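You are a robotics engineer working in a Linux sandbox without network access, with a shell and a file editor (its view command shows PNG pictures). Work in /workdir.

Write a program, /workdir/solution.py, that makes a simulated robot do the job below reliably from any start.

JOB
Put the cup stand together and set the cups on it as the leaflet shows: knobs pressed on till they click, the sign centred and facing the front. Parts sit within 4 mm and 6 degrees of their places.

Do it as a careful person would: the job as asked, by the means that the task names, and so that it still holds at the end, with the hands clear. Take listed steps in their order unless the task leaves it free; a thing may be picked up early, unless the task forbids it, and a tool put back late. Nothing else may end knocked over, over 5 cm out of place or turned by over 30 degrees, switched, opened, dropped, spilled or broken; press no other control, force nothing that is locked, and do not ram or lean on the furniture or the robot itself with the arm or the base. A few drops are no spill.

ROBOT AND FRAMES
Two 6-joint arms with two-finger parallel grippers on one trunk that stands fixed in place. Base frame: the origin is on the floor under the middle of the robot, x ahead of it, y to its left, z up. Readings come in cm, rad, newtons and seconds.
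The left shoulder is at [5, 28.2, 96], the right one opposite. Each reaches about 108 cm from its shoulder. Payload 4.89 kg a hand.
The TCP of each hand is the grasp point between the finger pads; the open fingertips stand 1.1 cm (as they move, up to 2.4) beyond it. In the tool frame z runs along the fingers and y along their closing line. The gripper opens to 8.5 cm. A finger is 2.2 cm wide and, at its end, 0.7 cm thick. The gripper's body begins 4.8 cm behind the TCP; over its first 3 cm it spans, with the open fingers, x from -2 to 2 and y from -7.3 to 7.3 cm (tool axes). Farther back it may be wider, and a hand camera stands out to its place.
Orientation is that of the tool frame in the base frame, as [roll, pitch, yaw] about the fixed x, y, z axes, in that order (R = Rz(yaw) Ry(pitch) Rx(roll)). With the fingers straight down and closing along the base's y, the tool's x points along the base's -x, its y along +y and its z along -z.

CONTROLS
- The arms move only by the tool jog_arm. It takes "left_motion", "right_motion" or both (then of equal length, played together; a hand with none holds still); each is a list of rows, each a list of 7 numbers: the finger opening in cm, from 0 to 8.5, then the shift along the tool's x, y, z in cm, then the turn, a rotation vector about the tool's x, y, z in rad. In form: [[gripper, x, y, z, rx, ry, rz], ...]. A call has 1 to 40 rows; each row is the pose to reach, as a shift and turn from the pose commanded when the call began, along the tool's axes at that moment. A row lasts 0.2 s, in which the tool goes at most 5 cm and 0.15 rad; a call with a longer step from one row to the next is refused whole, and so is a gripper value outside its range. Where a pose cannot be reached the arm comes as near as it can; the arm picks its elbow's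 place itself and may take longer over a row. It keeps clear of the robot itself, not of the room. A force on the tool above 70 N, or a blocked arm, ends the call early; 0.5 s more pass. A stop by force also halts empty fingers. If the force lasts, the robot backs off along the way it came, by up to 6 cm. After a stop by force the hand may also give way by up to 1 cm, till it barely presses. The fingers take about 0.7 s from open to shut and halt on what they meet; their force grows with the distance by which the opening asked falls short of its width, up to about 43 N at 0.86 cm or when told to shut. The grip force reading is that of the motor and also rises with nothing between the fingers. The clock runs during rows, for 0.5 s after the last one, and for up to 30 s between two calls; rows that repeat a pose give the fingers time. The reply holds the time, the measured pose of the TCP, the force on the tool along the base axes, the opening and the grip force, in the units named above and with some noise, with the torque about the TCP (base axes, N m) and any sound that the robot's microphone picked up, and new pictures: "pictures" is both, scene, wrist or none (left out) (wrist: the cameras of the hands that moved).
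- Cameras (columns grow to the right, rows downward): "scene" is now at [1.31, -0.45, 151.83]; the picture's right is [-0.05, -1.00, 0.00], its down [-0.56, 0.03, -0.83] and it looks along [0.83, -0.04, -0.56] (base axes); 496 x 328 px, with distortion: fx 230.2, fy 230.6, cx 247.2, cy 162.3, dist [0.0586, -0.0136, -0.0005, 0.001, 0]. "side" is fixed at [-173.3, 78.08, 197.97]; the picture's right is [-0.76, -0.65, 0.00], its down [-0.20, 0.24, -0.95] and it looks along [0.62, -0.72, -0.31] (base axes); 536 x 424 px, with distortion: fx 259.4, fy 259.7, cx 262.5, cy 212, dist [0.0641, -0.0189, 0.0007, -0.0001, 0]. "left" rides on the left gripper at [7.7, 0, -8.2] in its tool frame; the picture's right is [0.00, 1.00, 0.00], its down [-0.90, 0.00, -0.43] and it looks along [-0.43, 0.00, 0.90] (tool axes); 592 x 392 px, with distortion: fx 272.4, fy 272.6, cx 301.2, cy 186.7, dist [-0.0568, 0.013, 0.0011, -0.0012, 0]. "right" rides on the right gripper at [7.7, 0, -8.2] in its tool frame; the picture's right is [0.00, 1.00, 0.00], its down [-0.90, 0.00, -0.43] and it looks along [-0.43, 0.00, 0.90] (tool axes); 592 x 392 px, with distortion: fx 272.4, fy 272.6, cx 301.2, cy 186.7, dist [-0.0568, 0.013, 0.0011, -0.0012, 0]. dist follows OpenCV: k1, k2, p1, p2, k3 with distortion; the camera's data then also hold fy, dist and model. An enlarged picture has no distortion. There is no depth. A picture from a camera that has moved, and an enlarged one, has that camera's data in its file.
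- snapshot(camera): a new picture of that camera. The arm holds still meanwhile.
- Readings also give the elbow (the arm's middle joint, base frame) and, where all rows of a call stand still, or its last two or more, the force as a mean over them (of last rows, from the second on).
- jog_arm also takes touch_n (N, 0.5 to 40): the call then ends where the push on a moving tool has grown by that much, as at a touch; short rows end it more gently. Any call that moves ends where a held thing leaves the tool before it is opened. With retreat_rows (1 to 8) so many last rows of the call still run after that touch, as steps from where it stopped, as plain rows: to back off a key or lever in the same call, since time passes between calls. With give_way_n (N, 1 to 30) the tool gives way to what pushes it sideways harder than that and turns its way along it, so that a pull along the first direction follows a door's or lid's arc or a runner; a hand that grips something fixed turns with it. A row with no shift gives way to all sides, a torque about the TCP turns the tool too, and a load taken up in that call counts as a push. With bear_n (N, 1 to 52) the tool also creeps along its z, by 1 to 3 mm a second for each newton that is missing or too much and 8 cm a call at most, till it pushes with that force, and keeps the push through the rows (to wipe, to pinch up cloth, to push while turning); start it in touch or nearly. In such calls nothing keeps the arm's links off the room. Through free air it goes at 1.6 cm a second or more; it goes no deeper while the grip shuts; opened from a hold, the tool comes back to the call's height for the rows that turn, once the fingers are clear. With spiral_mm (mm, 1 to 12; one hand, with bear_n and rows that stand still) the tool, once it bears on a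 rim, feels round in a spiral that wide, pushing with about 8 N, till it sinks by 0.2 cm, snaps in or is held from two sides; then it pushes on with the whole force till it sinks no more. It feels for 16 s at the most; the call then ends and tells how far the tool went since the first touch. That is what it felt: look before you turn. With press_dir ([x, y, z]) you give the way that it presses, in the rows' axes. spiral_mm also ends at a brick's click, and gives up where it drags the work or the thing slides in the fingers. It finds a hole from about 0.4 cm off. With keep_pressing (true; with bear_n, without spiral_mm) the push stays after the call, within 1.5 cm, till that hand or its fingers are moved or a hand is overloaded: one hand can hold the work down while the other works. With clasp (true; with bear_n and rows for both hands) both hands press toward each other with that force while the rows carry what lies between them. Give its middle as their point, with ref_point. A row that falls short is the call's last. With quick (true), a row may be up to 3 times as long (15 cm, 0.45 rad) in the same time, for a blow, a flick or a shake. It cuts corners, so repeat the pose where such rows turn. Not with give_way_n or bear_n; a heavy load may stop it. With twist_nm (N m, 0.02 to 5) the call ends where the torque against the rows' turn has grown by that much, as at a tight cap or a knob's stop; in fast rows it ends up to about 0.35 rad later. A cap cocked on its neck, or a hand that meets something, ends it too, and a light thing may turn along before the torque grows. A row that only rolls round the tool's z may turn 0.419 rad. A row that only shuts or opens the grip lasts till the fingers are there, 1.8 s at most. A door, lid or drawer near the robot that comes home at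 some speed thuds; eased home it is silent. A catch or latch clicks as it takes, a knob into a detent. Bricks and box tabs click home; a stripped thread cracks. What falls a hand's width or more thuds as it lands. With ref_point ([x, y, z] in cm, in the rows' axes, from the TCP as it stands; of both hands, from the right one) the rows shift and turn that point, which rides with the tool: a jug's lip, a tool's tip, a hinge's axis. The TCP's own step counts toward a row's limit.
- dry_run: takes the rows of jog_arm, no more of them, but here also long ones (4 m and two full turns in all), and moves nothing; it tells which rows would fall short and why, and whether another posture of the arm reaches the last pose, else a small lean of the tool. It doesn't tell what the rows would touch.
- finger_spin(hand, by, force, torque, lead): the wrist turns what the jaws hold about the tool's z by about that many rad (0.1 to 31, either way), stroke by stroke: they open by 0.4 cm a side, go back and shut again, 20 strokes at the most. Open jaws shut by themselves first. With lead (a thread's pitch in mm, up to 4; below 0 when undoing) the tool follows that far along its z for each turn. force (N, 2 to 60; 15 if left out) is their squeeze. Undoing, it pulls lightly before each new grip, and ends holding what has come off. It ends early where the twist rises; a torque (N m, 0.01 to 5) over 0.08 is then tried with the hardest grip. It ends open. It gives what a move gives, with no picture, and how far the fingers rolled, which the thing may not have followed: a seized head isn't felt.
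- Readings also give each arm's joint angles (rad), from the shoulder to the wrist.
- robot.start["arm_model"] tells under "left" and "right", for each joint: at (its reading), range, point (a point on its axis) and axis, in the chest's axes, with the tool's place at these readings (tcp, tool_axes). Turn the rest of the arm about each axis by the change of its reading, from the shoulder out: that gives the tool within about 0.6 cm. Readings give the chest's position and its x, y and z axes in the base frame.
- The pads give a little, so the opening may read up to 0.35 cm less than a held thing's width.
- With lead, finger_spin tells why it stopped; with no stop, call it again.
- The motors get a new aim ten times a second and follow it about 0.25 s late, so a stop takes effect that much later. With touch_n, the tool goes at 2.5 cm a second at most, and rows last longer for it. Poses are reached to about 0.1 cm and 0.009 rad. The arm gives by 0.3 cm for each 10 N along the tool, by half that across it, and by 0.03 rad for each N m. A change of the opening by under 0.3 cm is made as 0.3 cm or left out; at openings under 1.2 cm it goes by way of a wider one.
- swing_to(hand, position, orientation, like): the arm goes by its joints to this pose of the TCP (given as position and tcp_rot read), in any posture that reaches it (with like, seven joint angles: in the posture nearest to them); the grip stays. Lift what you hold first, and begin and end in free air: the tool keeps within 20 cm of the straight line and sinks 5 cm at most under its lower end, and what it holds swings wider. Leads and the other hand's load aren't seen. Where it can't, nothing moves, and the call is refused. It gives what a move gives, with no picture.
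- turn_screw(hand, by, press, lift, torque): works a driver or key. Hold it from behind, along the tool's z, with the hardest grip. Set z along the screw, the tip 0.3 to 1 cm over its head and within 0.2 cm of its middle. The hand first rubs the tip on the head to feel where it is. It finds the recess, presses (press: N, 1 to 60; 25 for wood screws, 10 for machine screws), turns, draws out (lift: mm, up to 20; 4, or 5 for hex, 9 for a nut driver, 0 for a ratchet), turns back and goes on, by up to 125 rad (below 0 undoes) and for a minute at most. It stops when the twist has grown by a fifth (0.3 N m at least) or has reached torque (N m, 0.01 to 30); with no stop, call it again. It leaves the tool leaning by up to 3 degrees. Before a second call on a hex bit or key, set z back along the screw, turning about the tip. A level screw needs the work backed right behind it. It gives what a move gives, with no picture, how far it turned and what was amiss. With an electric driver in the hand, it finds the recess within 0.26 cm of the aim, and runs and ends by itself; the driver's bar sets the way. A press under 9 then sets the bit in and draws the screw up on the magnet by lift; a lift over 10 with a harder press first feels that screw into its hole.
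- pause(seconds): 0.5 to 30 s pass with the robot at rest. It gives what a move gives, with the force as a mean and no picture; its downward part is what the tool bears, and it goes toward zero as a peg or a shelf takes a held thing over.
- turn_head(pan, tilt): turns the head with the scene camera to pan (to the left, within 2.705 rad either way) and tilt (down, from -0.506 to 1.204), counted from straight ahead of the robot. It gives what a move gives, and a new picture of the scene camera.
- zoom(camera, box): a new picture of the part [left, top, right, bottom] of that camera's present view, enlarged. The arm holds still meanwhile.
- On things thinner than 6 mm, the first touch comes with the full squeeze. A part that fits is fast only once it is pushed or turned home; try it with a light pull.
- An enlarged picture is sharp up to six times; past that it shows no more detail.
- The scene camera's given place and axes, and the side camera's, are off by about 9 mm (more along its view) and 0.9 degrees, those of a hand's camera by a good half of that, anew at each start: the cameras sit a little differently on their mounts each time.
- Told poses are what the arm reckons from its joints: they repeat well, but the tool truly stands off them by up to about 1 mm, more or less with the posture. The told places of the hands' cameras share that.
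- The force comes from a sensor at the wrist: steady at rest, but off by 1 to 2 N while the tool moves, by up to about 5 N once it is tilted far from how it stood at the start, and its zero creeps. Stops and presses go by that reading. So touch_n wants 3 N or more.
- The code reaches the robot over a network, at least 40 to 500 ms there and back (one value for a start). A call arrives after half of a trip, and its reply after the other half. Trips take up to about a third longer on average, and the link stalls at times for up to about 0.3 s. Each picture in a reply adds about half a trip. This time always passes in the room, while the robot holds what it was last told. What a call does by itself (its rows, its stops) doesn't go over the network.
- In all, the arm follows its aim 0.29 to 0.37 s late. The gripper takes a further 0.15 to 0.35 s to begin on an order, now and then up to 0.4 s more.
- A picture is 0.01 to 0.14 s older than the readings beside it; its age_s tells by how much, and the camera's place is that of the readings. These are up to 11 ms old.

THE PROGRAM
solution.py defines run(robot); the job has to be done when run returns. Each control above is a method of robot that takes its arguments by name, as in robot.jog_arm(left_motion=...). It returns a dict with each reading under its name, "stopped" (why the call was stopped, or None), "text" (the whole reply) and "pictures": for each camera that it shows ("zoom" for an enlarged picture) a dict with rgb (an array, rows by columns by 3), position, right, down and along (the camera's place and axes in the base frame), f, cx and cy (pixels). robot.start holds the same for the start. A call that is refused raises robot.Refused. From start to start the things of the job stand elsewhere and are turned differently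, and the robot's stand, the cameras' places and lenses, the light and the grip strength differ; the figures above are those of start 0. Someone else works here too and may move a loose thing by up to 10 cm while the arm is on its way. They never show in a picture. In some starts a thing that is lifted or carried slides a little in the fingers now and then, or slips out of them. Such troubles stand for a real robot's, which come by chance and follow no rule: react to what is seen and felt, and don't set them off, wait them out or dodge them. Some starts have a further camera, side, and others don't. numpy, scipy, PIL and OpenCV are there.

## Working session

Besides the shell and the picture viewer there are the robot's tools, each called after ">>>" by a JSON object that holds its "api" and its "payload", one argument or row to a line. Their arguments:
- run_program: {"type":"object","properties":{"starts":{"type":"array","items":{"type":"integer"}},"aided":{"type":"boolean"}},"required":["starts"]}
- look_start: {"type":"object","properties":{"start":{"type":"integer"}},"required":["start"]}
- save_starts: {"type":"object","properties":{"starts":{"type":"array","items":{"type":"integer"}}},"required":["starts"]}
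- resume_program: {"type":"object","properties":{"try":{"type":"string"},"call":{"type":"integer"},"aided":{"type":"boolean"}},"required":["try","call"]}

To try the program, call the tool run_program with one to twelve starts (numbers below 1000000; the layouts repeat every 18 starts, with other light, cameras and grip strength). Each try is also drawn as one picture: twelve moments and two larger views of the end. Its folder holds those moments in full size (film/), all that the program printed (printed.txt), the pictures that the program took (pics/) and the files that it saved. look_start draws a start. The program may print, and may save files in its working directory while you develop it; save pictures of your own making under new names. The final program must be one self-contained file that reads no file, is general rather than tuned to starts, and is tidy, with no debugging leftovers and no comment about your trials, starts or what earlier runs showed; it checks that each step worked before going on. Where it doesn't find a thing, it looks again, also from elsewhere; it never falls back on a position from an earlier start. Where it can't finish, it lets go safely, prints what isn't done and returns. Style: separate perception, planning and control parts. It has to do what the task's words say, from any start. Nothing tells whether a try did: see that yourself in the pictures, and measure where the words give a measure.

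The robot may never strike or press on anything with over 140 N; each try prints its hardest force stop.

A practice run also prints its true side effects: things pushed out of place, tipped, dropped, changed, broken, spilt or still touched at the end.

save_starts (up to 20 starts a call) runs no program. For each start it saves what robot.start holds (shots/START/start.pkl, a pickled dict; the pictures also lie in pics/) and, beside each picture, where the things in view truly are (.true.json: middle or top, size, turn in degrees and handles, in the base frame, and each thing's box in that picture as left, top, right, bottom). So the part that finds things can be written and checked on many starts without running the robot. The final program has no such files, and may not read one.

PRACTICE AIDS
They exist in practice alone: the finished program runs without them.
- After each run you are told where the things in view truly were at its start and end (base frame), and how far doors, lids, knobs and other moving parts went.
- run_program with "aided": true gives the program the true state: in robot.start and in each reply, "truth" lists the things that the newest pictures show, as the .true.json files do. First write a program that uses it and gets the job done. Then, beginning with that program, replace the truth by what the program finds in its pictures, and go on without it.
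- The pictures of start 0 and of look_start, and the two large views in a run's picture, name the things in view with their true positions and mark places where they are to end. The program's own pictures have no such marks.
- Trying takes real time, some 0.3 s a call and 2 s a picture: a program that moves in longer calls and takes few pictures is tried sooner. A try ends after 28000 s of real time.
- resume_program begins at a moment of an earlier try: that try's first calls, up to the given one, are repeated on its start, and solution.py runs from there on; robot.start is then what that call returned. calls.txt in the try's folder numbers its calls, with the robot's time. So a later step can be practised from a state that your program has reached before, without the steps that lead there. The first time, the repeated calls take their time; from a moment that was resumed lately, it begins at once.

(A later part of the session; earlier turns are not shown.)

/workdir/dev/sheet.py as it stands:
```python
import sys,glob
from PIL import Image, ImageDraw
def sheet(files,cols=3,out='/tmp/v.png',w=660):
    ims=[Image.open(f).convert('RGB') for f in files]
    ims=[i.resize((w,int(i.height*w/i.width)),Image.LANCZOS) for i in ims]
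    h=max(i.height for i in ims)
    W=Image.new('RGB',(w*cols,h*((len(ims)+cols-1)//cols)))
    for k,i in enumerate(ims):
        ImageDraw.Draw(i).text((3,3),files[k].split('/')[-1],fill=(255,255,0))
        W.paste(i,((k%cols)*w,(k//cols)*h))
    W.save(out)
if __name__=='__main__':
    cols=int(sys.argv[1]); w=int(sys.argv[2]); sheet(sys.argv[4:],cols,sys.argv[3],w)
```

```bash
cd /workdir; ls runs/016_start120/pics/*.png | sed -n '26,42p' | xargs -n1 basename | tr '\n' ' '; echo; ls runs/016_start113/pics/*.png | sed -n '38,46p' | xargs -n1 basename | tr '\n' ' '; echo; for r in 113 114 115 116 117 118 119 120 121 122 123 124; do echo -n "$r: "; grep "_held" runs/016_start$r/dev.log | tr -d '[]' | awk '{x=$8;y=$9;z=$10;ry=$12; if (z*z>0.02||x*x>0.03||ry*ry>1||$NF=="BAD") printf "%s%s(%.2f,%.2f,%.1f)%s ", substr($1,10),$2,x,z,ry,($NF=="BAD"?"BAD":"")}'; echo; done
```

```text
090_zoom.png 104_left.png 106_left.png 109_right.png 112_right.png 115_left.png 118_left.png 120_left.png 123_left.png 126_right.png 129_right.png 131_right.png 133_right.png 135_zoom.png 138_zoom.png 144_right.png 147_right.png 
154_zoom.png 166_left.png 168_left.png 171_right.png 173_right.png 177_left.png 179_left.png 181_left.png 184_left.png 
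113: side#171(0.07,0.31,-4.8) side#274(0.12,-0.26,2.1) 
114: knob#291(-0.04,0.18,-0.9) post#333(0.19,-0.36,-2.6) cup#371(0.11,-0.18,0.5) cup#387(0.11,-0.03,-3.7) cup#404(0.24,-0.30,0.5) 
115: knob#41(-0.07,0.19,-1.4) knob#54(0.03,0.16,-0.2) knob#94(0.00,0.00,0.0)BAD side#147(0.05,0.15,-2.5) knob#245(-0.02,0.20,-0.7) knob#264(-0.18,0.14,-0.8) knob#298(-0.18,0.34,-5.8) knob#300(-0.01,-0.12,5.5) cup#410(0.17,-0.17,-0.1) 
116: side#209(0.21,-1.06,1.2) side#254(-0.00,0.00,0.0)BAD side#299(0.56,-1.30,1.4) 
117: knob#54(-0.03,0.19,-0.1) 
118: knob#252(0.01,0.17,-0.5) knob#286(-0.14,0.13,-2.4) knob#322(-0.09,0.18,-2.4) cup#437(0.14,-0.19,0.5) 
119: knob#68(-0.29,0.35,-0.8) side#92(0.00,-0.00,0.0)BAD knob#219(-0.10,0.10,-2.0) knob#270(-0.06,0.04,-6.0) knob#272(-0.14,0.20,10.5) knob#307(-0.19,0.06,-2.3) cup#407(-0.04,0.25,-13.4) cup#460(0.14,-0.01,-1.5) 
120: side#117(0.12,1.24,-8.4) side#119(-0.33,1.12,8.2) 
121: knob#180(-0.02,0.11,-2.4) knob#198(-0.01,0.21,-1.0) knob#231(-0.21,0.19,0.4) cup#415(0.17,-0.25,1.1) 
122: side#146(0.10,0.07,-2.8) knob#227(-0.06,0.16,-2.2) knob#296(-0.06,0.19,-1.7) sign#350(-0.17,0.26,2.1) cup#400(0.08,-0.39,0.3) cup#438(0.08,-0.18,0.1) cup#454(0.25,-0.33,-0.2) 
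123: knob#69(-0.15,0.16,-1.0) side#147(0.04,0.37,1.4) side#239(0.25,-0.31,-13.6) 
124: shelf#197(0.19,0.09,0.5) shelf#212(0.14,0.23,4.8) knob#263(-0.06,0.17,-2.2) post#357(-0.17,0.12,2.0) cup#401(0.20,-0.30,0.9) cup#434(0.26,-0.20,2.3) cup#455(0.15,-0.34,0.1) 
```

```bash
cd /workdir; p=runs/016_start120/pics; ls $p/*.png | sed -n '20,27p' | xargs -n1 basename | tr '\n' ' '; python dev/sheet.py 3 640 /tmp/v.png $p/106_left.png $p/109_right.png $p/112_right.png $p/115_left.png $p/126_right.png runs/016_start113/pics/168_left.png
```

```text
060_zoom.png 064_zoom.png 071_zoom.png 077_zoom.png 080_zoom.png 088_right.png 090_zoom.png 104_left.png 
```

View /tmp/v.png

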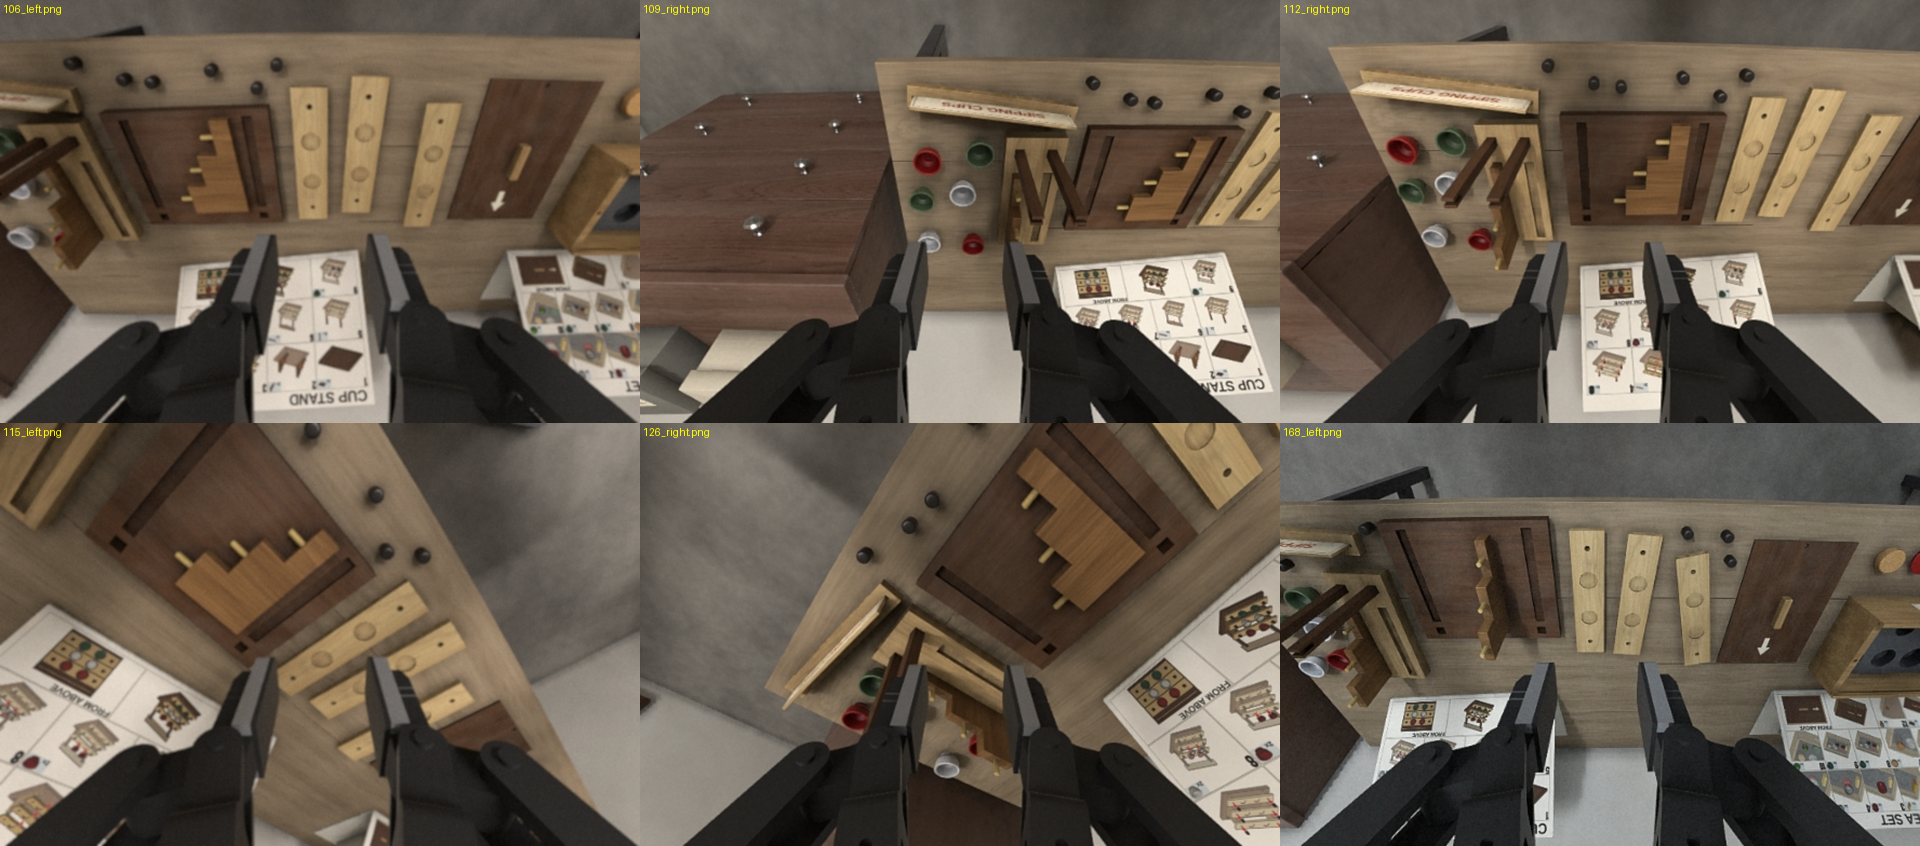

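```bash
cd /workdir/dev && wc -l src/*.py && cat src/a_geometry.py src/b_parts.py src/c_picture.py
```

```text
  304 src/a_geometry.py
  149 src/b_parts.py
   59 src/c_picture.py
  120 src/d1_fit.py
  189 src/d2_search.py
  230 src/d3_scene.py
  130 src/e_arm.py
  257 src/f1_grips.py
   35 src/f2_views.py
   93 src/g_control.py
  335 src/h_job.py
 1901 total
"""Puts the cup stand together and sets the cups on it.

Lengths are in cm, angles in rad, forces in N.  A pose is a 4 x 4 matrix.
The file has five parts: geometry, perception, planning, control and the job.
"""
import collections
import contextlib
import copy
import functools
import itertools
import math
from dataclasses import dataclass, field

import cv2
import numpy as np
from scipy.spatial.transform import Rotation

# =============================================================================
# GEOMETRY
# =============================================================================

UP = np.array([0.0, 0.0, 1.0])


def pose(position=(0, 0, 0), rotation=None):
    matrix = np.eye(4)
    matrix[:3, 3] = position
    if rotation is not None:
        matrix[:3, :3] = rotation
    return matrix


def turn(vector):
    """The rotation matrix of a rotation vector."""
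    return cv2.Rodrigues(np.asarray(vector, float))[0]


def turn_vector(rotation):
    return Rotation.from_matrix(rotation).as_rotvec()


def twist(vector):
    """The pose of a shift and a rotation vector."""
    return pose(vector[:3], turn(vector[3:6]))


def shift(x=0.0, y=0.0, z=0.0):
    return pose((x, y, z))


def upright(x, y, z, yaw=0.0):
    return pose((x, y, z), turn((0, 0, yaw)))


def inverse(matrix):
    return pose(-matrix[:3, :3].T @ matrix[:3, 3], matrix[:3, :3].T)


def rigid(matrix):
    """The pose without the skew that rounding leaves."""
    u, _, v = np.linalg.svd(matrix[:3, :3])
    return pose(matrix[:3, 3], u @ v)


def apply(matrix, points):
    return np.asarray(points, float) @ matrix[:3, :3].T + matrix[:3, 3]


def yaw_of(matrix):
    return math.atan2(matrix[1, 0], matrix[0, 0])


def lean_of(matrix):
    return math.acos(min(1.0, matrix[2, 2]))


def wrap(angle, period=2 * math.pi):
    return (angle + period / 2) % period - period / 2


def norm(vector):
    return float(np.linalg.norm(vector))


def unit(vectors):
    vectors = np.asarray(vectors, float)
    return vectors / np.maximum(np.linalg.norm(vectors, axis=-1, keepdims=True), 1e-9)


def apart(a, b):
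    """The distance between two poses, seen from above."""
    return norm(a[:2, 3] - b[:2, 3])


@dataclass
class Solid:
    """A union of boxes: the poses of their middles and their half sizes."""
    poses: np.ndarray
    halves: np.ndarray

    @staticmethod
    def of(*spans):
        """From the x, y and z ranges of each box."""
        spans = np.array(spans, float).reshape(-1, 3, 2)
        poses = np.tile(np.eye(4), (len(spans), 1, 1))
        poses[:, :3, 3] = spans.mean(2)
        return Solid(poses, np.abs(spans[..., 1] - spans[..., 0]) / 2)

    @staticmethod
    def round(radius, low, high):
        """An eight-sided stand-in for an upright cylinder."""
        bar = Solid.of(((-radius, radius), (-0.414 * radius, 0.414 * radius), (low, high)))
        return Solid.union(bar.moved(upright(0, 0, 0, k * math.pi / 4)) for k in range(4))

    @staticmethod
    def union(solids):
        solids = [Solid.of(), *solids]
        return Solid(np.concatenate([s.poses for s in solids]), np.concatenate([s.halves for s in solids]))

    def __add__(self, other):
        return Solid.union((self, other))

    def moved(self, matrix):
        return Solid(matrix @ self.poses, self.halves)

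    def grown(self, margin):
        return Solid(self.poses, self.halves + margin)

    def corners(self):
        signs = np.array(list(itertools.product((-1, 1), repeat=3)))
        arms = np.einsum("nij,nkj->nki", self.poses[:, :3, :3], signs * self.halves[:, None])
        return (arms + self.poses[:, None, :3, 3]).reshape(-1, 3)

    def contains(self, points):
        local = (points - self.poses[:, None, :3, 3]) @ self.poses[:, :3, :3]
        return (np.abs(local) <= self.halves[:, None]).all(-1).any(0)

    def hides(self, eye, points):
        """For each point, whether a box lies between it and the eye."""
        start = np.einsum("ni,nij->nj", eye - self.poses[:, :3, 3], self.poses[:, :3, :3])[:, None]
        ray = (points - eye) @ self.poses[:, :3, :3]
        ray = np.where(np.abs(ray) < 1e-9, 1e-9, ray)
        a, b = (-self.halves[:, None] - start) / ray, (self.halves[:, None] - start) / ray
        enter, leave = np.minimum(a, b).max(-1), np.maximum(a, b).min(-1)
        return ((enter < leave) & (enter < 1) & (leave > 0)).any(0)

    def gap(self, other, enough=5.0):
        """The clearance from another solid, below zero where they overlap."""
        def extent(solid):
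            return np.einsum("nij,nj->ni", np.abs(solid.poses[:, :3, :3]), solid.halves)

        offset = other.poses[None, :, :3, 3] - self.poses[:, None, :3, 3]
        i, j = np.nonzero((np.abs(offset) - extent(self)[:, None] - extent(other)[None]).max(-1) < enough)
        if not len(i):
            return enough
        a, b = self.poses[i, :3, :3], other.poses[j, :3, :3]
        a_rows, b_rows = a.transpose(0, 2, 1), b.transpose(0, 2, 1)
        axes = unit(np.hstack([a_rows, b_rows, np.cross(a_rows[:, :, None], b_rows[:, None]).reshape(-1, 9, 3)]))
        split = (np.abs(axes @ offset[i, j, :, None]) - np.abs(axes @ a) @ self.halves[i, :, None]
                 - np.abs(axes @ b) @ other.halves[j, :, None])[..., 0]
        split[np.linalg.norm(axes, axis=2) < 0.5] = -np.inf
        return min(enough, float(split.max(1).min()))


# An edge sample is one row: its middle, half of its extent, the normals of the
# two faces that meet there, a vector to its outer side, the tone of that side
# (1 lighter, -1 darker, 0 either) and its weight.
MID, EXTENT, FACE_A, FACE_B, OUTWARD = (slice(k, k + 3) for k in range(0, 15, 3))
TONE, WEIGHT = 15, 16


def edge(a, b, face_a, face_b, outward=None, tone=0, weight=1.0, step=0.8):
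    a, b = np.array(a, float), np.array(b, float)
    length = norm(b - a)
    count = max(1, round(length / step))
    trim = min(0.12 / length, 0.2)
    rows = np.zeros((count, 17))
    rows[:, MID] = a + (trim + (np.arange(count)[:, None] + 0.5) / count * (1 - 2 * trim)) * (b - a)
    rows[:, EXTENT] = (b - a) * (1 - 2 * trim) / count * 0.45
    rows[:, FACE_A], rows[:, FACE_B] = face_a, face_b
    rows[:, OUTWARD] = unit(np.add(face_a, face_b) if outward is None else outward)
    rows[:, TONE], rows[:, WEIGHT] = tone, weight
    return rows


def prism_edges(outline, axis, low, high, tone=0, step=0.8, bevel=0.0):
    """Edges of an anticlockwise outline that is drawn out along a coordinate axis."""
    def lift(point, height):
        return np.roll([height, *point], axis)

    rows = []
    outline = np.array(outline, float)
    ways = unit(np.roll(outline, -1, 0) - outline)
    faces = [lift((way[1], -way[0]), 0) for way in ways]
    for k, (a, b) in enumerate(zip(outline, np.roll(outline, -1, 0))):
        for height, sign in ((low, -1), (high, 1)):
            rows.append(edge(lift(a, height), lift(b, height), faces[k], lift((0, 0), sign), None, tone, 1, step))
        if ways[k - 1, 0] * ways[k, 1] > ways[k - 1, 1] * ways[k, 0]:
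            rows.append(edge(lift(a, low), lift(a, high), faces[k - 1], faces[k], None, tone, 1, step))
    rows = np.vstack(rows)
    rows[:, MID] -= bevel * rows[:, OUTWARD]
    return rows


def box_edges(x, y, z, **options):
    return prism_edges([(x[0], y[0]), (x[1], y[0]), (x[1], y[1]), (x[0], y[1])], 2, *z, **options)


def hollow_edges(x, y, z, weight=1.0, step=0.8):
    """The rim of a dark rectangular hollow in an upward face."""
    corners = np.array([(x[0], y[0], z), (x[1], y[0], z), (x[1], y[1], z), (x[0], y[1], z)], float)
    return np.vstack([edge(a, b, UP, UP, np.cross(b - a, UP), 1, weight, step)
                      for a, b in zip(corners, np.roll(corners, -1, 0))])


def ring_edges(centre, radius, wall=0, cap=1, tone=0, weight=1.0, count=20):
    """A level circle: on a flat face, or where a cap meets a wall that faces outward."""
    angles = (np.arange(count) + 0.5) * 2 * math.pi / count
    out = np.stack([np.cos(angles), np.sin(angles), 0 * angles], 1)
    rows = np.zeros((count, 17))
    rows[:, MID] = np.array(centre) + radius * out
    rows[:, EXTENT] = np.cross(UP, out) * radius * 2 / count
    rows[:, FACE_A] = cap * UP
    rows[:, FACE_B] = out if wall else cap * UP
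    rows[:, OUTWARD], rows[:, TONE], rows[:, WEIGHT] = out, tone, weight
    return rows


def lathe_edges(centre, profile, eye, tone=0, weight=1.0, count=24):
    """The outline, seen from the eye, of a convex body turned from (radius, height) pairs."""
    angles = np.arange(48) * 2 * math.pi / 48
    circle = np.stack([np.cos(angles), np.sin(angles), 0 * angles], 1)
    points = np.vstack([np.array(centre) + radius * circle + height * UP for radius, height in profile])
    along = unit(points.mean(0) - eye)
    across = unit(np.cross(along, (0.3, 0.5, 0.1)))
    frame = np.array([across, np.cross(along, across), along])
    seen = (points - eye) @ frame.T
    flat = seen[:, :2] / seen[:, 2:] * 1000
    order = cv2.convexHull(flat.astype(np.float32), returnPoints=False)[:, 0]
    order = np.append(order, order[0])
    way = np.append(0, np.cumsum(np.linalg.norm(np.diff(flat[order], axis=0), axis=1)))

    def at(offset):
        marks = (np.arange(count) + 0.5 + offset) / count * way[-1]
        return np.stack([np.interp(marks, way, points[order, k]) for k in range(3)], 1)

    rows = np.zeros((count, 17))
    rows[:, MID], rows[:, EXTENT] = at(0), (at(0.3) - at(-0.3)) / 2
    rows[:, FACE_A] = rows[:, FACE_B] = -along
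    outward = unit(np.cross(rows[:, EXTENT], rows[:, MID] - eye))
    rows[:, OUTWARD] = outward * np.sign((outward * (rows[:, MID] - points.mean(0))).sum(1))[:, None]
    rows[:, TONE], rows[:, WEIGHT] = tone, weight
    return rows


def moved_edges(rows, matrix):
    rows = rows.copy()
    rows[:, :TONE] = (rows[:, :TONE].reshape(-1, 3) @ matrix[:3, :3].T).reshape(-1, TONE)
    rows[:, MID] += matrix[:3, 3]
    return rows


@dataclass(eq=False)
class Shape:
    """A part's form in its own frame, whose origin is the middle of its underside."""
    name: str
    solid: Solid
    edges: np.ndarray = field(default_factory=lambda: np.zeros((0, 17)))
    lathes: list = field(default_factory=list)
    screen: Solid = None
    symmetry: int = 1

    def __post_init__(self):
        self.screen = self.screen or self.solid.grown(-0.06)
        self.corners = self.solid.corners()

    def outline(self, place, eye):
        """The edge samples that show from the eye while the part is at that place."""
        eye = apply(inverse(place), eye)
        rows = np.vstack([self.edges] + [lathe_edges(c, profile, eye, *rest) for c, profile, *rest in self.lathes])
        sight = unit(eye - rows[:, MID])
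        a, b = (rows[:, FACE_A] * sight).sum(1), (rows[:, FACE_B] * sight).sum(1)
        crease = (a > 0) & (b > 0) & ((rows[:, FACE_A] * rows[:, FACE_B]).sum(1) < 0.9)
        keep = (np.maximum(a, b) > 0) & ~(crease & (np.minimum(a, b) < 0.25))
        rows[crease, TONE] = 0
        rows[crease, WEIGHT] *= 0.3
        return moved_edges(rows[keep & ~self.screen.hides(eye, rows[:, MID])], place)


@dataclass(eq=False)
class Thing:
    shape: Shape
    pose: np.ndarray
    colour: str = ""

    @property
    def name(self):
        return f"{self.colour} {self.shape.name}".strip()

    def solid(self):
        return self.shape.solid.moved(self.pose)

    def corners(self):
        return apply(self.pose, self.shape.corners)


# ---- The kit.  In every part's frame, y points to the back of the stand. ----

STEPS = ((-6.0, 3.0), (0.0, 6.5), (6.0, 10.0))
PEG_RADIUS, PEG_HEIGHT = 0.4, 2.2
SLOT_DEPTH = 2.25


def make_base():
    size = ((-13.5, 13.5), (-11.75, 11.75), (0, 2))
    edges = [box_edges(*size, bevel=0.01)]
    for x in (-10, 10):
        edges.append(hollow_edges((x - 0.82, x + 0.82), (-10.52, 7.52), 2))
        edges.append(hollow_edges((x - 0.82, x + 0.82), (8.88, 10.52), 2, step=0.5))
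    return Shape("base", Solid.of(size), np.vstack(edges))


def make_side():
    outline = [(-9, 0), (9, 0)] + [(y + end, top) for y, top in STEPS[::-1] for end in (3, -3)]
    edges = prism_edges(outline, 0, -0.8, 0.8, bevel=0.02)
    body = Solid.of(*[((-0.8, 0.8), (y - 3, 9), (0, top)) for y, top in STEPS])
    pegs = Solid.of(*[((-0.4, 0.4), (y - 0.4, y + 0.4), (top, top + PEG_HEIGHT)) for y, top in STEPS])
    profile = [(PEG_RADIUS, 0), (PEG_RADIUS, PEG_HEIGHT - 0.1), (PEG_RADIUS - 0.1, PEG_HEIGHT)]
    lathes = [((0, y, top), profile, -1, 1.0, 14) for y, top in STEPS]
    return Shape("side", body + pegs, edges[edges[:, 2] > 1.1], lathes, body.grown(-0.06) + pegs.grown(-0.14))


def make_shelf():
    size = ((-13, 13), (-2.8, 2.8), (0, 1.2))
    edges = [box_edges(*size, tone=-1, bevel=0.02)]
    for sign in (-1, 1):
        edges.append(ring_edges((10 * sign, 0, 1.2), 0.43, tone=1, count=10))
        edges.append(ring_edges((4 * sign, 0, 1.2), 1.625, weight=0.6))
    return Shape("shelf", Solid.of(size), np.vstack(edges), symmetry=2)


def make_knob():
    profile = [(0.89, 0), (0.89, 1.6), (0.86, 1.75), (0.77, 1.88), (0.65, 1.97), (0.5, 2.0)]
    return Shape("knob", Solid.round(0.9, 0, 2), lathes=[((0, 0, 0), profile, 1)],
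                 screen=Solid.round(0.7, 0.05, 1.8), symmetry=24)


def make_post():
    outline = [(-0.8, 0), (0.8, 0), (0.8, 19), (0.28, 19), (0.28, 19 - SLOT_DEPTH),
               (-0.28, 19 - SLOT_DEPTH), (-0.28, 19), (-0.8, 19)]
    across = (-0.8, 0.8)
    solid = Solid.of((across, across, (0, 19 - SLOT_DEPTH)), (across, (-0.8, -0.28), (0, 19)),
                     (across, (0.28, 0.8), (0, 19)))
    return Shape("post", solid, prism_edges(outline, 0, *across, bevel=0.03, step=0.7), symmetry=2)


def make_sign():
    size = ((-12.5, 12.5), (-0.25, 0.25), (0, 5.5))
    return Shape("sign", Solid.of(size), box_edges(*size, bevel=0.01))


def make_cup():
    profile = [(1.44, 0), (2.07, 1.1), (2.5, 2.95), (2.48, 3.1), (2.35, 3.2)]
    return Shape("cup", Solid.round(2.5, 0, 3.2), ring_edges((0, 0, 3.08), 2.15, weight=0.5),
                 [((0, 0, 0), profile, 0, 1.0, 36)], Solid.round(1.75, 1.0, 2.6), symmetry=24)


def make_block(name, size):
    return Shape(name, Solid.of(size), box_edges(*size))


BASE, SIDE, SHELF, KNOB, POST, SIGN, CUP = (
    make_base(), make_side(), make_shelf(), make_knob(), make_post(), make_sign(), make_cup())
RACK = make_block("rack", ((-5.2, 5.2), (-16, 10), (0, 2.5)))
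HOLDER = make_block("sign holder", ((-13.5, 13.5), (-1.8, 1.8), (0, 1.8)))
LEAFLET_FOOT = make_block("leaflet", ((-21.5, 21.5), (-2, 2), (0, 0.4)))
LEAFLET = Shape("leaflet", Solid.of(((-21, 21), (0, 4), (0, 30))).moved(pose((0, -2, 0), turn((-0.4, 0, 0)))))

# What comes packed in the rack and in the holder, and where.
PACKED = {
    RACK: [(SIDE, shift(x, 0, 1.5)) for x in (-2.8, 2.8)] + [(POST, shift(x, -13, 0.5)) for x in (-2.8, 2.8)],
    HOLDER: [(SIGN, shift(0, 0, 0.6))],
}


@dataclass(eq=False)
class Seat:
    """Where the leaflet puts a part, in the frame of the base, and how deep it goes in."""
    shape: Shape
    pose: np.ndarray
    depth: float
    colour: str = ""
    part: Thing = None

    @property
    def name(self):
        return f"{self.colour} {self.shape.name}".strip()


def leaflet_steps():
    """The steps of the leaflet, each a list of seats."""
    shelves = [shift(0, y - 1.5, 1.2 + top) for y, top in STEPS]
    steps = [
        [Seat(SIDE, shift(x, -1.5, 1.2), 0.8) for x in (-10, 10)],
        [Seat(SHELF, shelf, PEG_HEIGHT) for shelf in shelves],
        [Seat(KNOB, shelf @ shift(x, 0, 1.2), 1.0) for shelf in shelves[::-1] for x in (-10, 10)],
        [Seat(POST, shift(x, 9.7, 0.4), 1.6) for x in (-10, 10)],
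        [Seat(SIGN, shift(0, 9.7, 19.4 - SLOT_DEPTH), SLOT_DEPTH)],
    ]
    for colour, shelf in zip(("red", "white", "green"), shelves[::-1]):
        steps.append([Seat(CUP, shelf @ shift(x, 0, 0.8), 0.4, colour) for x in (-4, 4)])
    return steps


# ---- The robot ----

SHOULDERS = {"left": np.array([6.0, 42.0, 96.0]), "right": np.array([6.0, -42.0, 96.0])}
UPPER_ARM, FOREARM, WRIST_OFFSET, WRIST_LINK, HAND_LENGTH = 42.5, 39.2, 13.4, 10.0, 24.2
ROLL_LIMIT = 2.95
WIDE = 8.5
FINGERS_DOWN = np.diag([-1.0, 1.0, -1.0])
CAMERA = pose((7.68, 0, -8.13), np.array([[0, -0.9032, -0.4293], [1, 0, 0], [0, -0.4293, 0.9032]]))


def fingertip(opening):
    """How far the fingers reach beyond the TCP."""
    return math.sqrt(5.7 ** 2 - (opening / 2 - 0.63) ** 2) - 3.3


def fingers(opening):
    half, tip = opening / 2, fingertip(opening)
    knuckle = max(half + 3.3, 5.2)
    spans = [((-2, 2), (-3.8, 3.8), (-8, -4.8))]
    for sign in (-1, 1):
        spans += [((-1.1, 1.1), (sign * half, sign * (half + 0.75)), (tip - 0.7, tip)),
                  ((-1.1, 1.1), (sign * half, sign * (half + 1.3)), (tip - 4, tip - 0.7)),
                  ((-1.4, 1.4), (sign * half, sign * (1.1 * half + 2.9)), (tip - 5.8, tip - 3.9)),
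                  ((-2, 2), (sign * min(half, 3), sign * knuckle), (tip - 8, tip - 5.8)),
                  ((-2, 2), (sign * min(half, 3), sign * 7), (-8.5, tip - 8))]
    return Solid.of(*spans)


HAND_BODY = Solid.of(((-3.8, 3.8), (-3.8, 3.8), (-24, -8)), ((-5.6, -3.3), (-2, 2), (-12.5, -8.2)),
                     ((6.5, 10.1), (-1.9, 1.9), (-11.4, -7.6)), ((3.7, 7), (-0.6, 0.6), (-13, -10)))


def gripper(opening):
    return fingers(opening) + HAND_BODY


def hand_pose(position, yaw=0.0, tilt=0.0):
    """Fingers down, then swung by the tilt away from the camera's side, then turned by the yaw."""
    return pose(position, turn((0, 0, yaw)) @ FINGERS_DOWN @ turn((0, -tilt, 0)))


# =============================================================================
# PERCEPTION
# =============================================================================


class Picture:
    """A picture, with the hand whose camera took it and the fingers that hide a part of it."""

    def __init__(self, data, hand, screen):
        self.data, self.hand, self.screen = data, hand, screen
        self.rgb = np.asarray(data["rgb"], np.float32)
        self.size = np.array(self.rgb.shape[1::-1])
        self.told = rigid(pose(data["position"], np.array([data["right"], data["down"], data["along"]]).T))
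        self.smooth = cv2.GaussianBlur(self.rgb, (0, 0), 0.7) * (100 / max(self.rgb.mean(), 40))

    @property
    def pose(self):
        return self.told @ self.hand.mount

    def pixels(self, points, camera=None):
        return project(self.data, self.pose if camera is None else camera, points)

    def shows(self, points):
        pixels = self.pixels(points)
        inside = (pixels > 1).all(1) & (pixels < self.size - 2).all(1)
        return inside & ~self.screen.hides(self.pose[:3, 3], points)

    def mask(self, solid):
        """The pixels that a solid in front of the camera covers."""
        mask = np.zeros(self.rgb.shape[:2], np.uint8)
        for corners in solid.corners().reshape(-1, 8, 3):
            if ((corners - self.pose[:3, 3]) @ self.pose[:3, 2]).min() > 0:
                cv2.fillConvexPoly(mask, cv2.convexHull(np.round(self.pixels(corners)).astype(np.int32)), 1)
        return mask > 0


def project(lens, camera, points):
    local = (points - camera[:3, 3]) @ camera[:3, :3]
    x, y = np.clip(local[:, :2] / np.maximum(local[:, 2:], 0.01), -2, 2).T
    if "dist" in lens:
        k1, k2, p1, p2, _ = lens["dist"]
        r2 = x * x + y * y
        gain = 1 + k1 * r2 + k2 * r2 * r2
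        x, y = x * gain + 2 * p1 * x * y + p2 * (r2 + 2 * x * x), y * gain + p1 * (r2 + 2 * y * y) + 2 * p2 * x * y
    return np.stack([lens["f"] * x + lens["cx"], lens.get("fy", lens["f"]) * y + lens["cy"]], 1)


def zoom_box(lens, camera, points, margin=14):
    """The part of the view that holds the points, or None if that is about all of it."""
    size = np.array(lens["rgb"].shape[1::-1])
    pixels = np.clip(project(lens, camera, points), 0, size)
    low, high = pixels.min(0) - margin, pixels.max(0) + margin
    share = max(*(high - low) / size, 0.2)
    if share > 0.85:
        return None
    corner = np.clip((low + high - share * size) / 2, 0, size - share * size)
    return [int(v) for v in (*corner, *(corner + share * size))]
```

```bash
cd /workdir/dev && cat src/d1_fit.py src/d2_search.py
```

```text
# ---- Measuring: a part's edges are laid over the edges in the pictures ----

ON_TABLE = (2, 2, 0, 0, 0, 0.3)
FREE = (1, 1, 1, 0.2, 0.2, 0.2)
FAINTEST_EDGE = 2.0


@dataclass
class Fit:
    """How the things and the camera had to move, and how many edge samples there were to see.

    The support is the share of them that was found; the weakest is that share among those across the worst direction.
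    """
    motion: np.ndarray
    mount: np.ndarray
    seen: float = 0.0
    support: float = 0.0
    weakest: float = 0.0

    @property
    def good(self):
        return self.support > 0.55 and self.weakest > 0.3 and self.seen >= 6


class Profiles:
    """The edges that a picture has near each edge sample, along a line across it."""

    def __init__(self, picture, camera, rows, slack):
        pixels = picture.pixels(rows[:, MID], camera)
        scale = picture.data["f"] / np.linalg.norm(rows[:, MID] - camera[:3, 3], axis=1)
        along = picture.pixels(rows[:, MID] + rows[:, EXTENT], camera) - pixels
        keep = (pixels > 4).all(1) & (pixels < picture.size - 5).all(1) & (np.linalg.norm(along, axis=1) > 0.3)
        self.picture, self.rows, self.pixels, self.scale = picture, rows[keep], pixels[keep], scale[keep]
        if not keep.any():
            return
        along = along[keep]
        self.normals = unit(along[:, ::-1] * (1, -1))
        outward = picture.pixels(self.rows[:, MID] + 0.05 * self.rows[:, OUTWARD], camera) - self.pixels
        self.normals *= np.where((self.normals * outward).sum(1) < 0, -1, 1)[:, None]
        reach = math.ceil(np.clip(slack * np.median(self.scale), 4, 60))
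        offsets = np.arange(-reach - 1.5, reach + 1.6, 0.5)
        grid = (self.pixels[:, None, None] + offsets[:, None, None] * self.normals[:, None, None]
                + np.linspace(-1, 1, 7)[:, None] * along[:, None, None]).astype(np.float32)
        colours = cv2.remap(picture.smooth, grid.reshape(len(grid), -1, 2), None, cv2.INTER_CUBIC,
                            borderMode=cv2.BORDER_REPLICATE).reshape(len(grid), len(offsets), 7, 3).mean(2)
        change = (colours[:, 4:] - colours[:, :-4]) / 2
        strength = np.linalg.norm(change, axis=2) * (self.rows[:, TONE, None] * change.sum(2) >= 0)
        before, here, after = strength[:, :-2], strength[:, 1:-1], strength[:, 2:]
        self.strength = here * ((here > before) & (here >= after) & (here > FAINTEST_EDGE))
        self.offsets = offsets[3:-3] + 0.25 * (before - after) / np.minimum(before - 2 * here + after, -1e-6)

    def nearest(self, expected, width):
        """For each sample, the offset of the strongest edge near the expected one, and the trust in it."""
        score = np.sqrt(self.strength) * np.exp(-0.5 * ((self.offsets - expected[:, None]) / width[:, None]) ** 2)
        pick = np.arange(len(score)), score.argmax(1)
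        return self.offsets[pick], np.minimum(self.strength[pick] / 6, 1) * (score[pick] > 0.05)


def fit(things, pictures, spread, slack, others=(), pivot=None, mount_spread=(0,) * 6):
    """Moves the things as one body until their edges lie on those in the pictures.

    The spread tells how far they may be off along and about the pivot's axes, the slack how far to search.
    With a mount spread, the place of the camera on the hand is fitted as well.
    """
    pivot = rigid(things[0].pose if pivot is None else pivot)
    spread = np.array([*spread, *mount_spread], float)
    free = np.nonzero(spread)[0]
    values = np.zeros(12)

    def motion(values):
        return pivot @ twist(values) @ inverse(pivot)

    def across(profiles, values, since):
        points = apply(motion(values) @ inverse(motion(since)), profiles.rows[:, MID])
        pixels = profiles.picture.pixels(points, profiles.picture.pose @ twist(values[6:]))
        return ((pixels - profiles.pixels) * profiles.normals).sum(1)

    for reach in (slack, slack / 2, slack / 4, 0.1, 0.1):
        moved = [Thing(thing.shape, motion(values) @ thing.pose) for thing in things]
        views = []
        for picture in pictures:
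            camera = picture.pose @ twist(values[6:])
            rows = visible_edges(moved, others, picture, camera[:3, 3])
            views += [Profiles(picture, camera, rows, 1.3 * reach)] if len(rows) else []
        views = [view for view in views if len(view.rows)]
        if not views:
            return Fit(np.eye(4), np.eye(4))
        slopes = [np.array([across(view, values + 1e-4 * np.eye(12)[k], values) / 1e-4 for k in free])
                  .reshape(len(free), len(view.rows)).T for view in views]
        weight = np.concatenate([view.rows[:, WEIGHT] for view in views])
        scale = np.concatenate([view.scale for view in views])
        slope, step = np.vstack(slopes), np.zeros(len(free))
        for share in (0.7, 0.55, 0.45, 0.35, 0.3):
            found, trust = np.hstack([view.nearest(rows @ step, np.maximum(share * reach * view.scale, 1.5))
                                      for view, rows in zip(views, slopes)])
            width = np.maximum(share * reach * scale * 0.7, 0.6)
            pull = weight * trust / (width ** 2 + (found - slope @ step) ** 2) / 4
            step = np.linalg.solve(slope.T @ (slope * pull[:, None]) + np.diag(spread[free] ** -2.0),
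                                   slope.T @ (pull * found) - values[free] / spread[free] ** 2)
        values[free] += step
    close = np.abs(found - slope @ step) < np.maximum(0.06 * scale, 1.2)
    backed = weight * close * np.minimum(1.5 * trust, 1)
    support = backed.sum() / weight.sum()
    gain = slope[:, free < 3] / scale[:, None]
    doubt = 1.5 * np.eye(gain.shape[1])
    shares = np.linalg.solve(gain.T @ (gain * weight[:, None]) + doubt, gain.T @ (gain * backed[:, None]) + support * doubt)
    return Fit(motion(values), twist(values[6:]), weight.sum(), support, np.linalg.eigvals(shares).real.min())


def visible_edges(things, others, picture, eye):
    """The edge samples of the things that neither another thing nor a finger hides."""
    visible = []
    for thing in things:
        rows = thing.shape.outline(thing.pose, eye)
        screens = [picture.screen] + [t.shape.screen.moved(t.pose) for t in things if t is not thing]
        screens += [t.solid().grown(0.05) for t in others]
        visible.append(rows[~Solid.union(screens).hides(eye, rows[:, MID])])
    return np.vstack(visible)


# ---- Finding: a part's sections are swept over maps of what the pictures show at each height ----

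# Brightness, red over green and green over blue, as logarithms and compared with the table: means and spreads.
MATERIALS = {
    "table": ((-0.05, 0.0, 0.0), (0.3, 0.022, 0.035)),
    "dark wood": ((-0.65, 0.17, 0.08), (0.35, 0.05, 0.06)),
    "mid wood": ((-0.8, 0.2, 0.28), (0.4, 0.06, 0.08)),
    "light wood": ((0.1, 0.035, 0.13), (0.4, 0.035, 0.035)),
    "cream": ((0.5, -0.035, -0.05), (0.16, 0.04, 0.03)),
    "black": ((-0.8, -0.07, -0.15), (0.35, 0.05, 0.06)),
    "white": ((0.25, -0.13, -0.19), (0.4, 0.04, 0.06)),
    "green": ((-0.9, -0.33, 0.1), (0.45, 0.09, 0.12)),
    "red": ((-1.1, 1.1, -0.18), (0.6, 0.4, 0.15)),
}
MADE_OF = {BASE: ["dark wood"], POST: ["dark wood"], SIDE: ["mid wood"], KNOB: ["black"], SIGN: ["cream", "white"],
           SHELF: ["light wood"], RACK: ["light wood", "mid wood"], HOLDER: ["light wood", "cream"],
           LEAFLET_FOOT: ["white", "cream"]}
CELL = 0.4
GRID = np.stack(np.meshgrid(np.arange(48, 132, CELL), np.arange(-76, 70, CELL), indexing="ij"), -1)
IN_REACH = (np.abs(GRID[..., 0] - 86) < 20) & (np.abs(GRID[..., 1]) < 45)


def tints(picture):
    red, green, blue = np.moveaxis(np.log(cv2.GaussianBlur(picture.rgb, (0, 0), 0.8) + 4), -1, 0)
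    return np.dstack([(red + green + blue) / 3, red - green, green - blue])


def from_above(picture, image, height, hidden=None):
    """The image as it lies on a level plane, and where the picture shows that plane."""
    points = np.column_stack([GRID.reshape(-1, 2), np.full(GRID[..., 0].size, height)])
    pixels = picture.pixels(points).reshape(GRID.shape).astype(np.float32)
    shown = ~(picture.mask(picture.screen) if hidden is None else hidden)
    return (cv2.remap(image, pixels, None, cv2.INTER_LINEAR),
            cv2.remap(shown.astype(np.uint8), pixels, None, cv2.INTER_NEAREST) > 0)


def table_height(pictures):
    """About the table's height: the pictures agree best on the plane of the flat parts that lie on it."""
    greys = [tints(picture)[..., 0] for picture in pictures]

    def agreement(height):
        details = []
        for picture, grey in zip(pictures, greys):
            flat, shown = from_above(picture, grey, height)
            detail = cv2.GaussianBlur(flat, (0, 0), 1.5) - cv2.GaussianBlur(flat, (0, 0), 6)
            details.append(np.clip(detail, -0.1, 0.1) * (shown & IN_REACH))
        return sum((a * b).sum() for a, b in itertools.combinations(details, 2))

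    rough = max(np.arange(56, 96, 2.0), key=agreement)
    return float(max(rough + np.arange(-1.5, 1.6, 0.5), key=agreement)) - 1.5


def table_tint(pictures, height):
    """The commonest tint within reach."""
    flats = [from_above(picture, tints(picture), height) for picture in pictures]
    samples = np.vstack([flat[shown & IN_REACH] for flat, shown in flats])
    tint = np.median(samples, 0)
    for _ in range(20):
        tint = np.average(samples, 0, np.exp(-0.5 * (((samples - tint) / (0.3, 0.03, 0.03)) ** 2).sum(1)))
    return tint


def materials(picture):
    """For each material, how likely each pixel shows it."""
    tint = tints(picture) - picture.hand.table_tint
    odds = {name: (1 + (((tint - mean) / spread) ** 2).sum(2) / 8) ** -5.5 / np.prod(spread) ** 0.5
            for name, (mean, spread) in MATERIALS.items()}
    total = sum(odds.values()) + 1e-3
    return {name: (chance / total).astype(np.float32) for name, chance in odds.items()}


def made_of(thing):
    return (thing.colour,) if thing.colour else tuple(MADE_OF[thing.shape])


class Survey:
    """A set of pictures of the table, in which things are looked for."""

    def __init__(self, pictures, height):
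        self.pictures, self.height = pictures, height
        self.chances = [materials(picture) for picture in pictures]
        self.look_past([])

    def look_past(self, known):
        """From now on, what these things cover in the pictures counts as not seen."""
        screen = Solid.union(thing.shape.screen.moved(thing.pose).grown(0.15) for thing in known)
        self.hidden = [picture.mask(picture.screen + screen) for picture in self.pictures]
        self.known, self.columns = list(known), {}

    def column(self, names, low, high):
        """How well the pictures agree with these materials standing on each cell between two levels."""
        if (names, low, high) not in self.columns:
            total = count = 0
            for picture, chance, hidden in zip(self.pictures, self.chances, self.hidden):
                image = sum(chance[name] for name in names)
                flats, shown = zip(*(from_above(picture, image, self.height + z, hidden) for z in {low, high}))
                weight = np.mean(shown, 0, np.float32)
                total, count = total + np.where(shown, flats, 1).min(0) * weight, count + weight
            self.columns[names, low, high] = total / np.maximum(count, 1)
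        return self.columns[names, low, high]

    def table_outline(self):
        top = (self.column(("table", "light wood", "mid wood", "cream"), 0, 0) > 0.5).astype(np.uint8)
        top = cv2.morphologyEx(top, cv2.MORPH_CLOSE, np.ones((3, 3)))
        top = cv2.morphologyEx(top, cv2.MORPH_OPEN, np.ones((5, 5)))
        patches = cv2.findContours(top, cv2.RETR_EXTERNAL, cv2.CHAIN_APPROX_SIMPLE)[0]
        cells = max(patches, key=cv2.contourArea)[:, 0]
        return cv2.convexHull(GRID[cells[:, 1], cells[:, 0]].astype(np.float32))[:, 0]

    def bare_table(self):
        """The cells on which nothing but the table shows."""
        top = (self.column(("table", "light wood"), 0, 0) > 0.5).astype(np.uint8)
        return cv2.morphologyEx(top, cv2.MORPH_CLOSE, np.ones((4, 4))) > 0

    def candidates(self, group, allowed, count):
        """The likeliest places, as scores and poses, of a group of things that rests at the origin."""
        radius = max(np.linalg.norm(thing.corners()[:, :2], axis=1).max() for thing in group)
        kernels = footprint_kernels(group, radius)
        best, best_yaw = np.full(GRID.shape[:2], -1.0, np.float32), np.zeros(GRID.shape[:2])
        is_round = group[0].shape.symmetry > 2 and lean_of(group[0].pose) < 0.1
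        for yaw in [0.0] if is_round else np.arange(0, 2 * math.pi, np.clip(1 / radius, 0.07, 0.4)):
            score = 0
            for key, kernel in kernels.items():
                middle = (len(kernel) - 1) / 2
                spin = cv2.getRotationMatrix2D((middle, middle), math.degrees(yaw), 1)
                score += cv2.filter2D(self.column(*key), -1, cv2.warpAffine(kernel, spin, kernel.shape)) / len(kernels)
            best_yaw[score > best] = yaw
            best = np.maximum(best, score)
        best[~allowed] = -1
        found = []
        for _ in range(count):
            cell = np.unravel_index(best.argmax(), best.shape)
            found.append((float(best[cell]), upright(*GRID[cell], self.height, best_yaw[cell])))
            best[covered(group[0].solid().grown(1.0).moved(found[-1][1]))] = -1
        return found

    def find(self, group, allowed, count=1):
        """Up to so many sightings of the group, the best first, each as its merit and its things."""
        sightings = []
        for score, place in self.candidates(group, allowed, count + 2):
            if score > 0.12:
                things = [Thing(thing.shape, place @ thing.pose, thing.colour) for thing in group]
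                match = fit(things, self.pictures, ON_TABLE, 1.0, self.known)
                for thing in things:
                    thing.pose = match.motion @ thing.pose
                sightings += [(score * match.support, things)] if match.support > 0.45 else []
        return sorted(sightings, key=lambda sighting: -sighting[0])[:count]


def covered(solid, cells=GRID):
    """The cells over which a solid stands."""
    mask = np.zeros(cells.shape[:2], np.uint8)
    for corners in solid.corners().reshape(-1, 8, 3):
        outline = np.round((corners[:, 1::-1] - cells[0, 0, ::-1]) / CELL * 16).astype(np.int32)
        cv2.fillConvexPoly(mask, cv2.convexHull(outline), 1, shift=4)
    return mask > 0


def footprint_kernels(group, radius):
    """For each material and pair of levels, a filter that likes it under the things and dislikes it around them."""
    span = np.arange(-math.ceil(radius / CELL) - 4, math.ceil(radius / CELL) + 5) * CELL
    cells = np.stack(np.meshgrid(span, span, indexing="ij"), -1)
    footprints = {}
    for thing in group:
        solid = thing.solid()
        for k in np.nonzero(8 * solid.halves.prod(1) > 2)[0]:
            box = Solid(solid.poses[k:k + 1], solid.halves[k:k + 1])
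            low, high = np.sort(box.corners()[:, 2])[[0, -1]]
            key = made_of(thing), round(0.7 * low + 0.3 * high, 1), round(high - 0.2, 1)
            footprints[key] = footprints.get(key, False) | covered(box.grown(-0.15), cells)
    kernels = {}
    for key, inside in footprints.items():
        wider = cv2.dilate(inside.astype(np.uint8), cv2.getStructuringElement(cv2.MORPH_ELLIPSE, (7, 7)))
        around = (wider > 0) & ~inside
        kernels[key] = (inside / inside.sum() - 0.7 * around / around.sum()).astype(np.float32)
    return kernels


def face_shows(picture, thing, points, names):
    """How much of these materials the picture shows at the thing's points; None if it shows too few of them."""
    points = apply(thing.pose, points)
    points = points[picture.shows(points) & ~thing.shape.screen.moved(thing.pose).hides(picture.pose[:3, 3], points)]
    if len(points) < 10:
        return None
    column, row = np.round(picture.pixels(points)).astype(int).T
    chance = materials(picture)
    return float(sum(chance[name][row, column] for name in names).mean())
```

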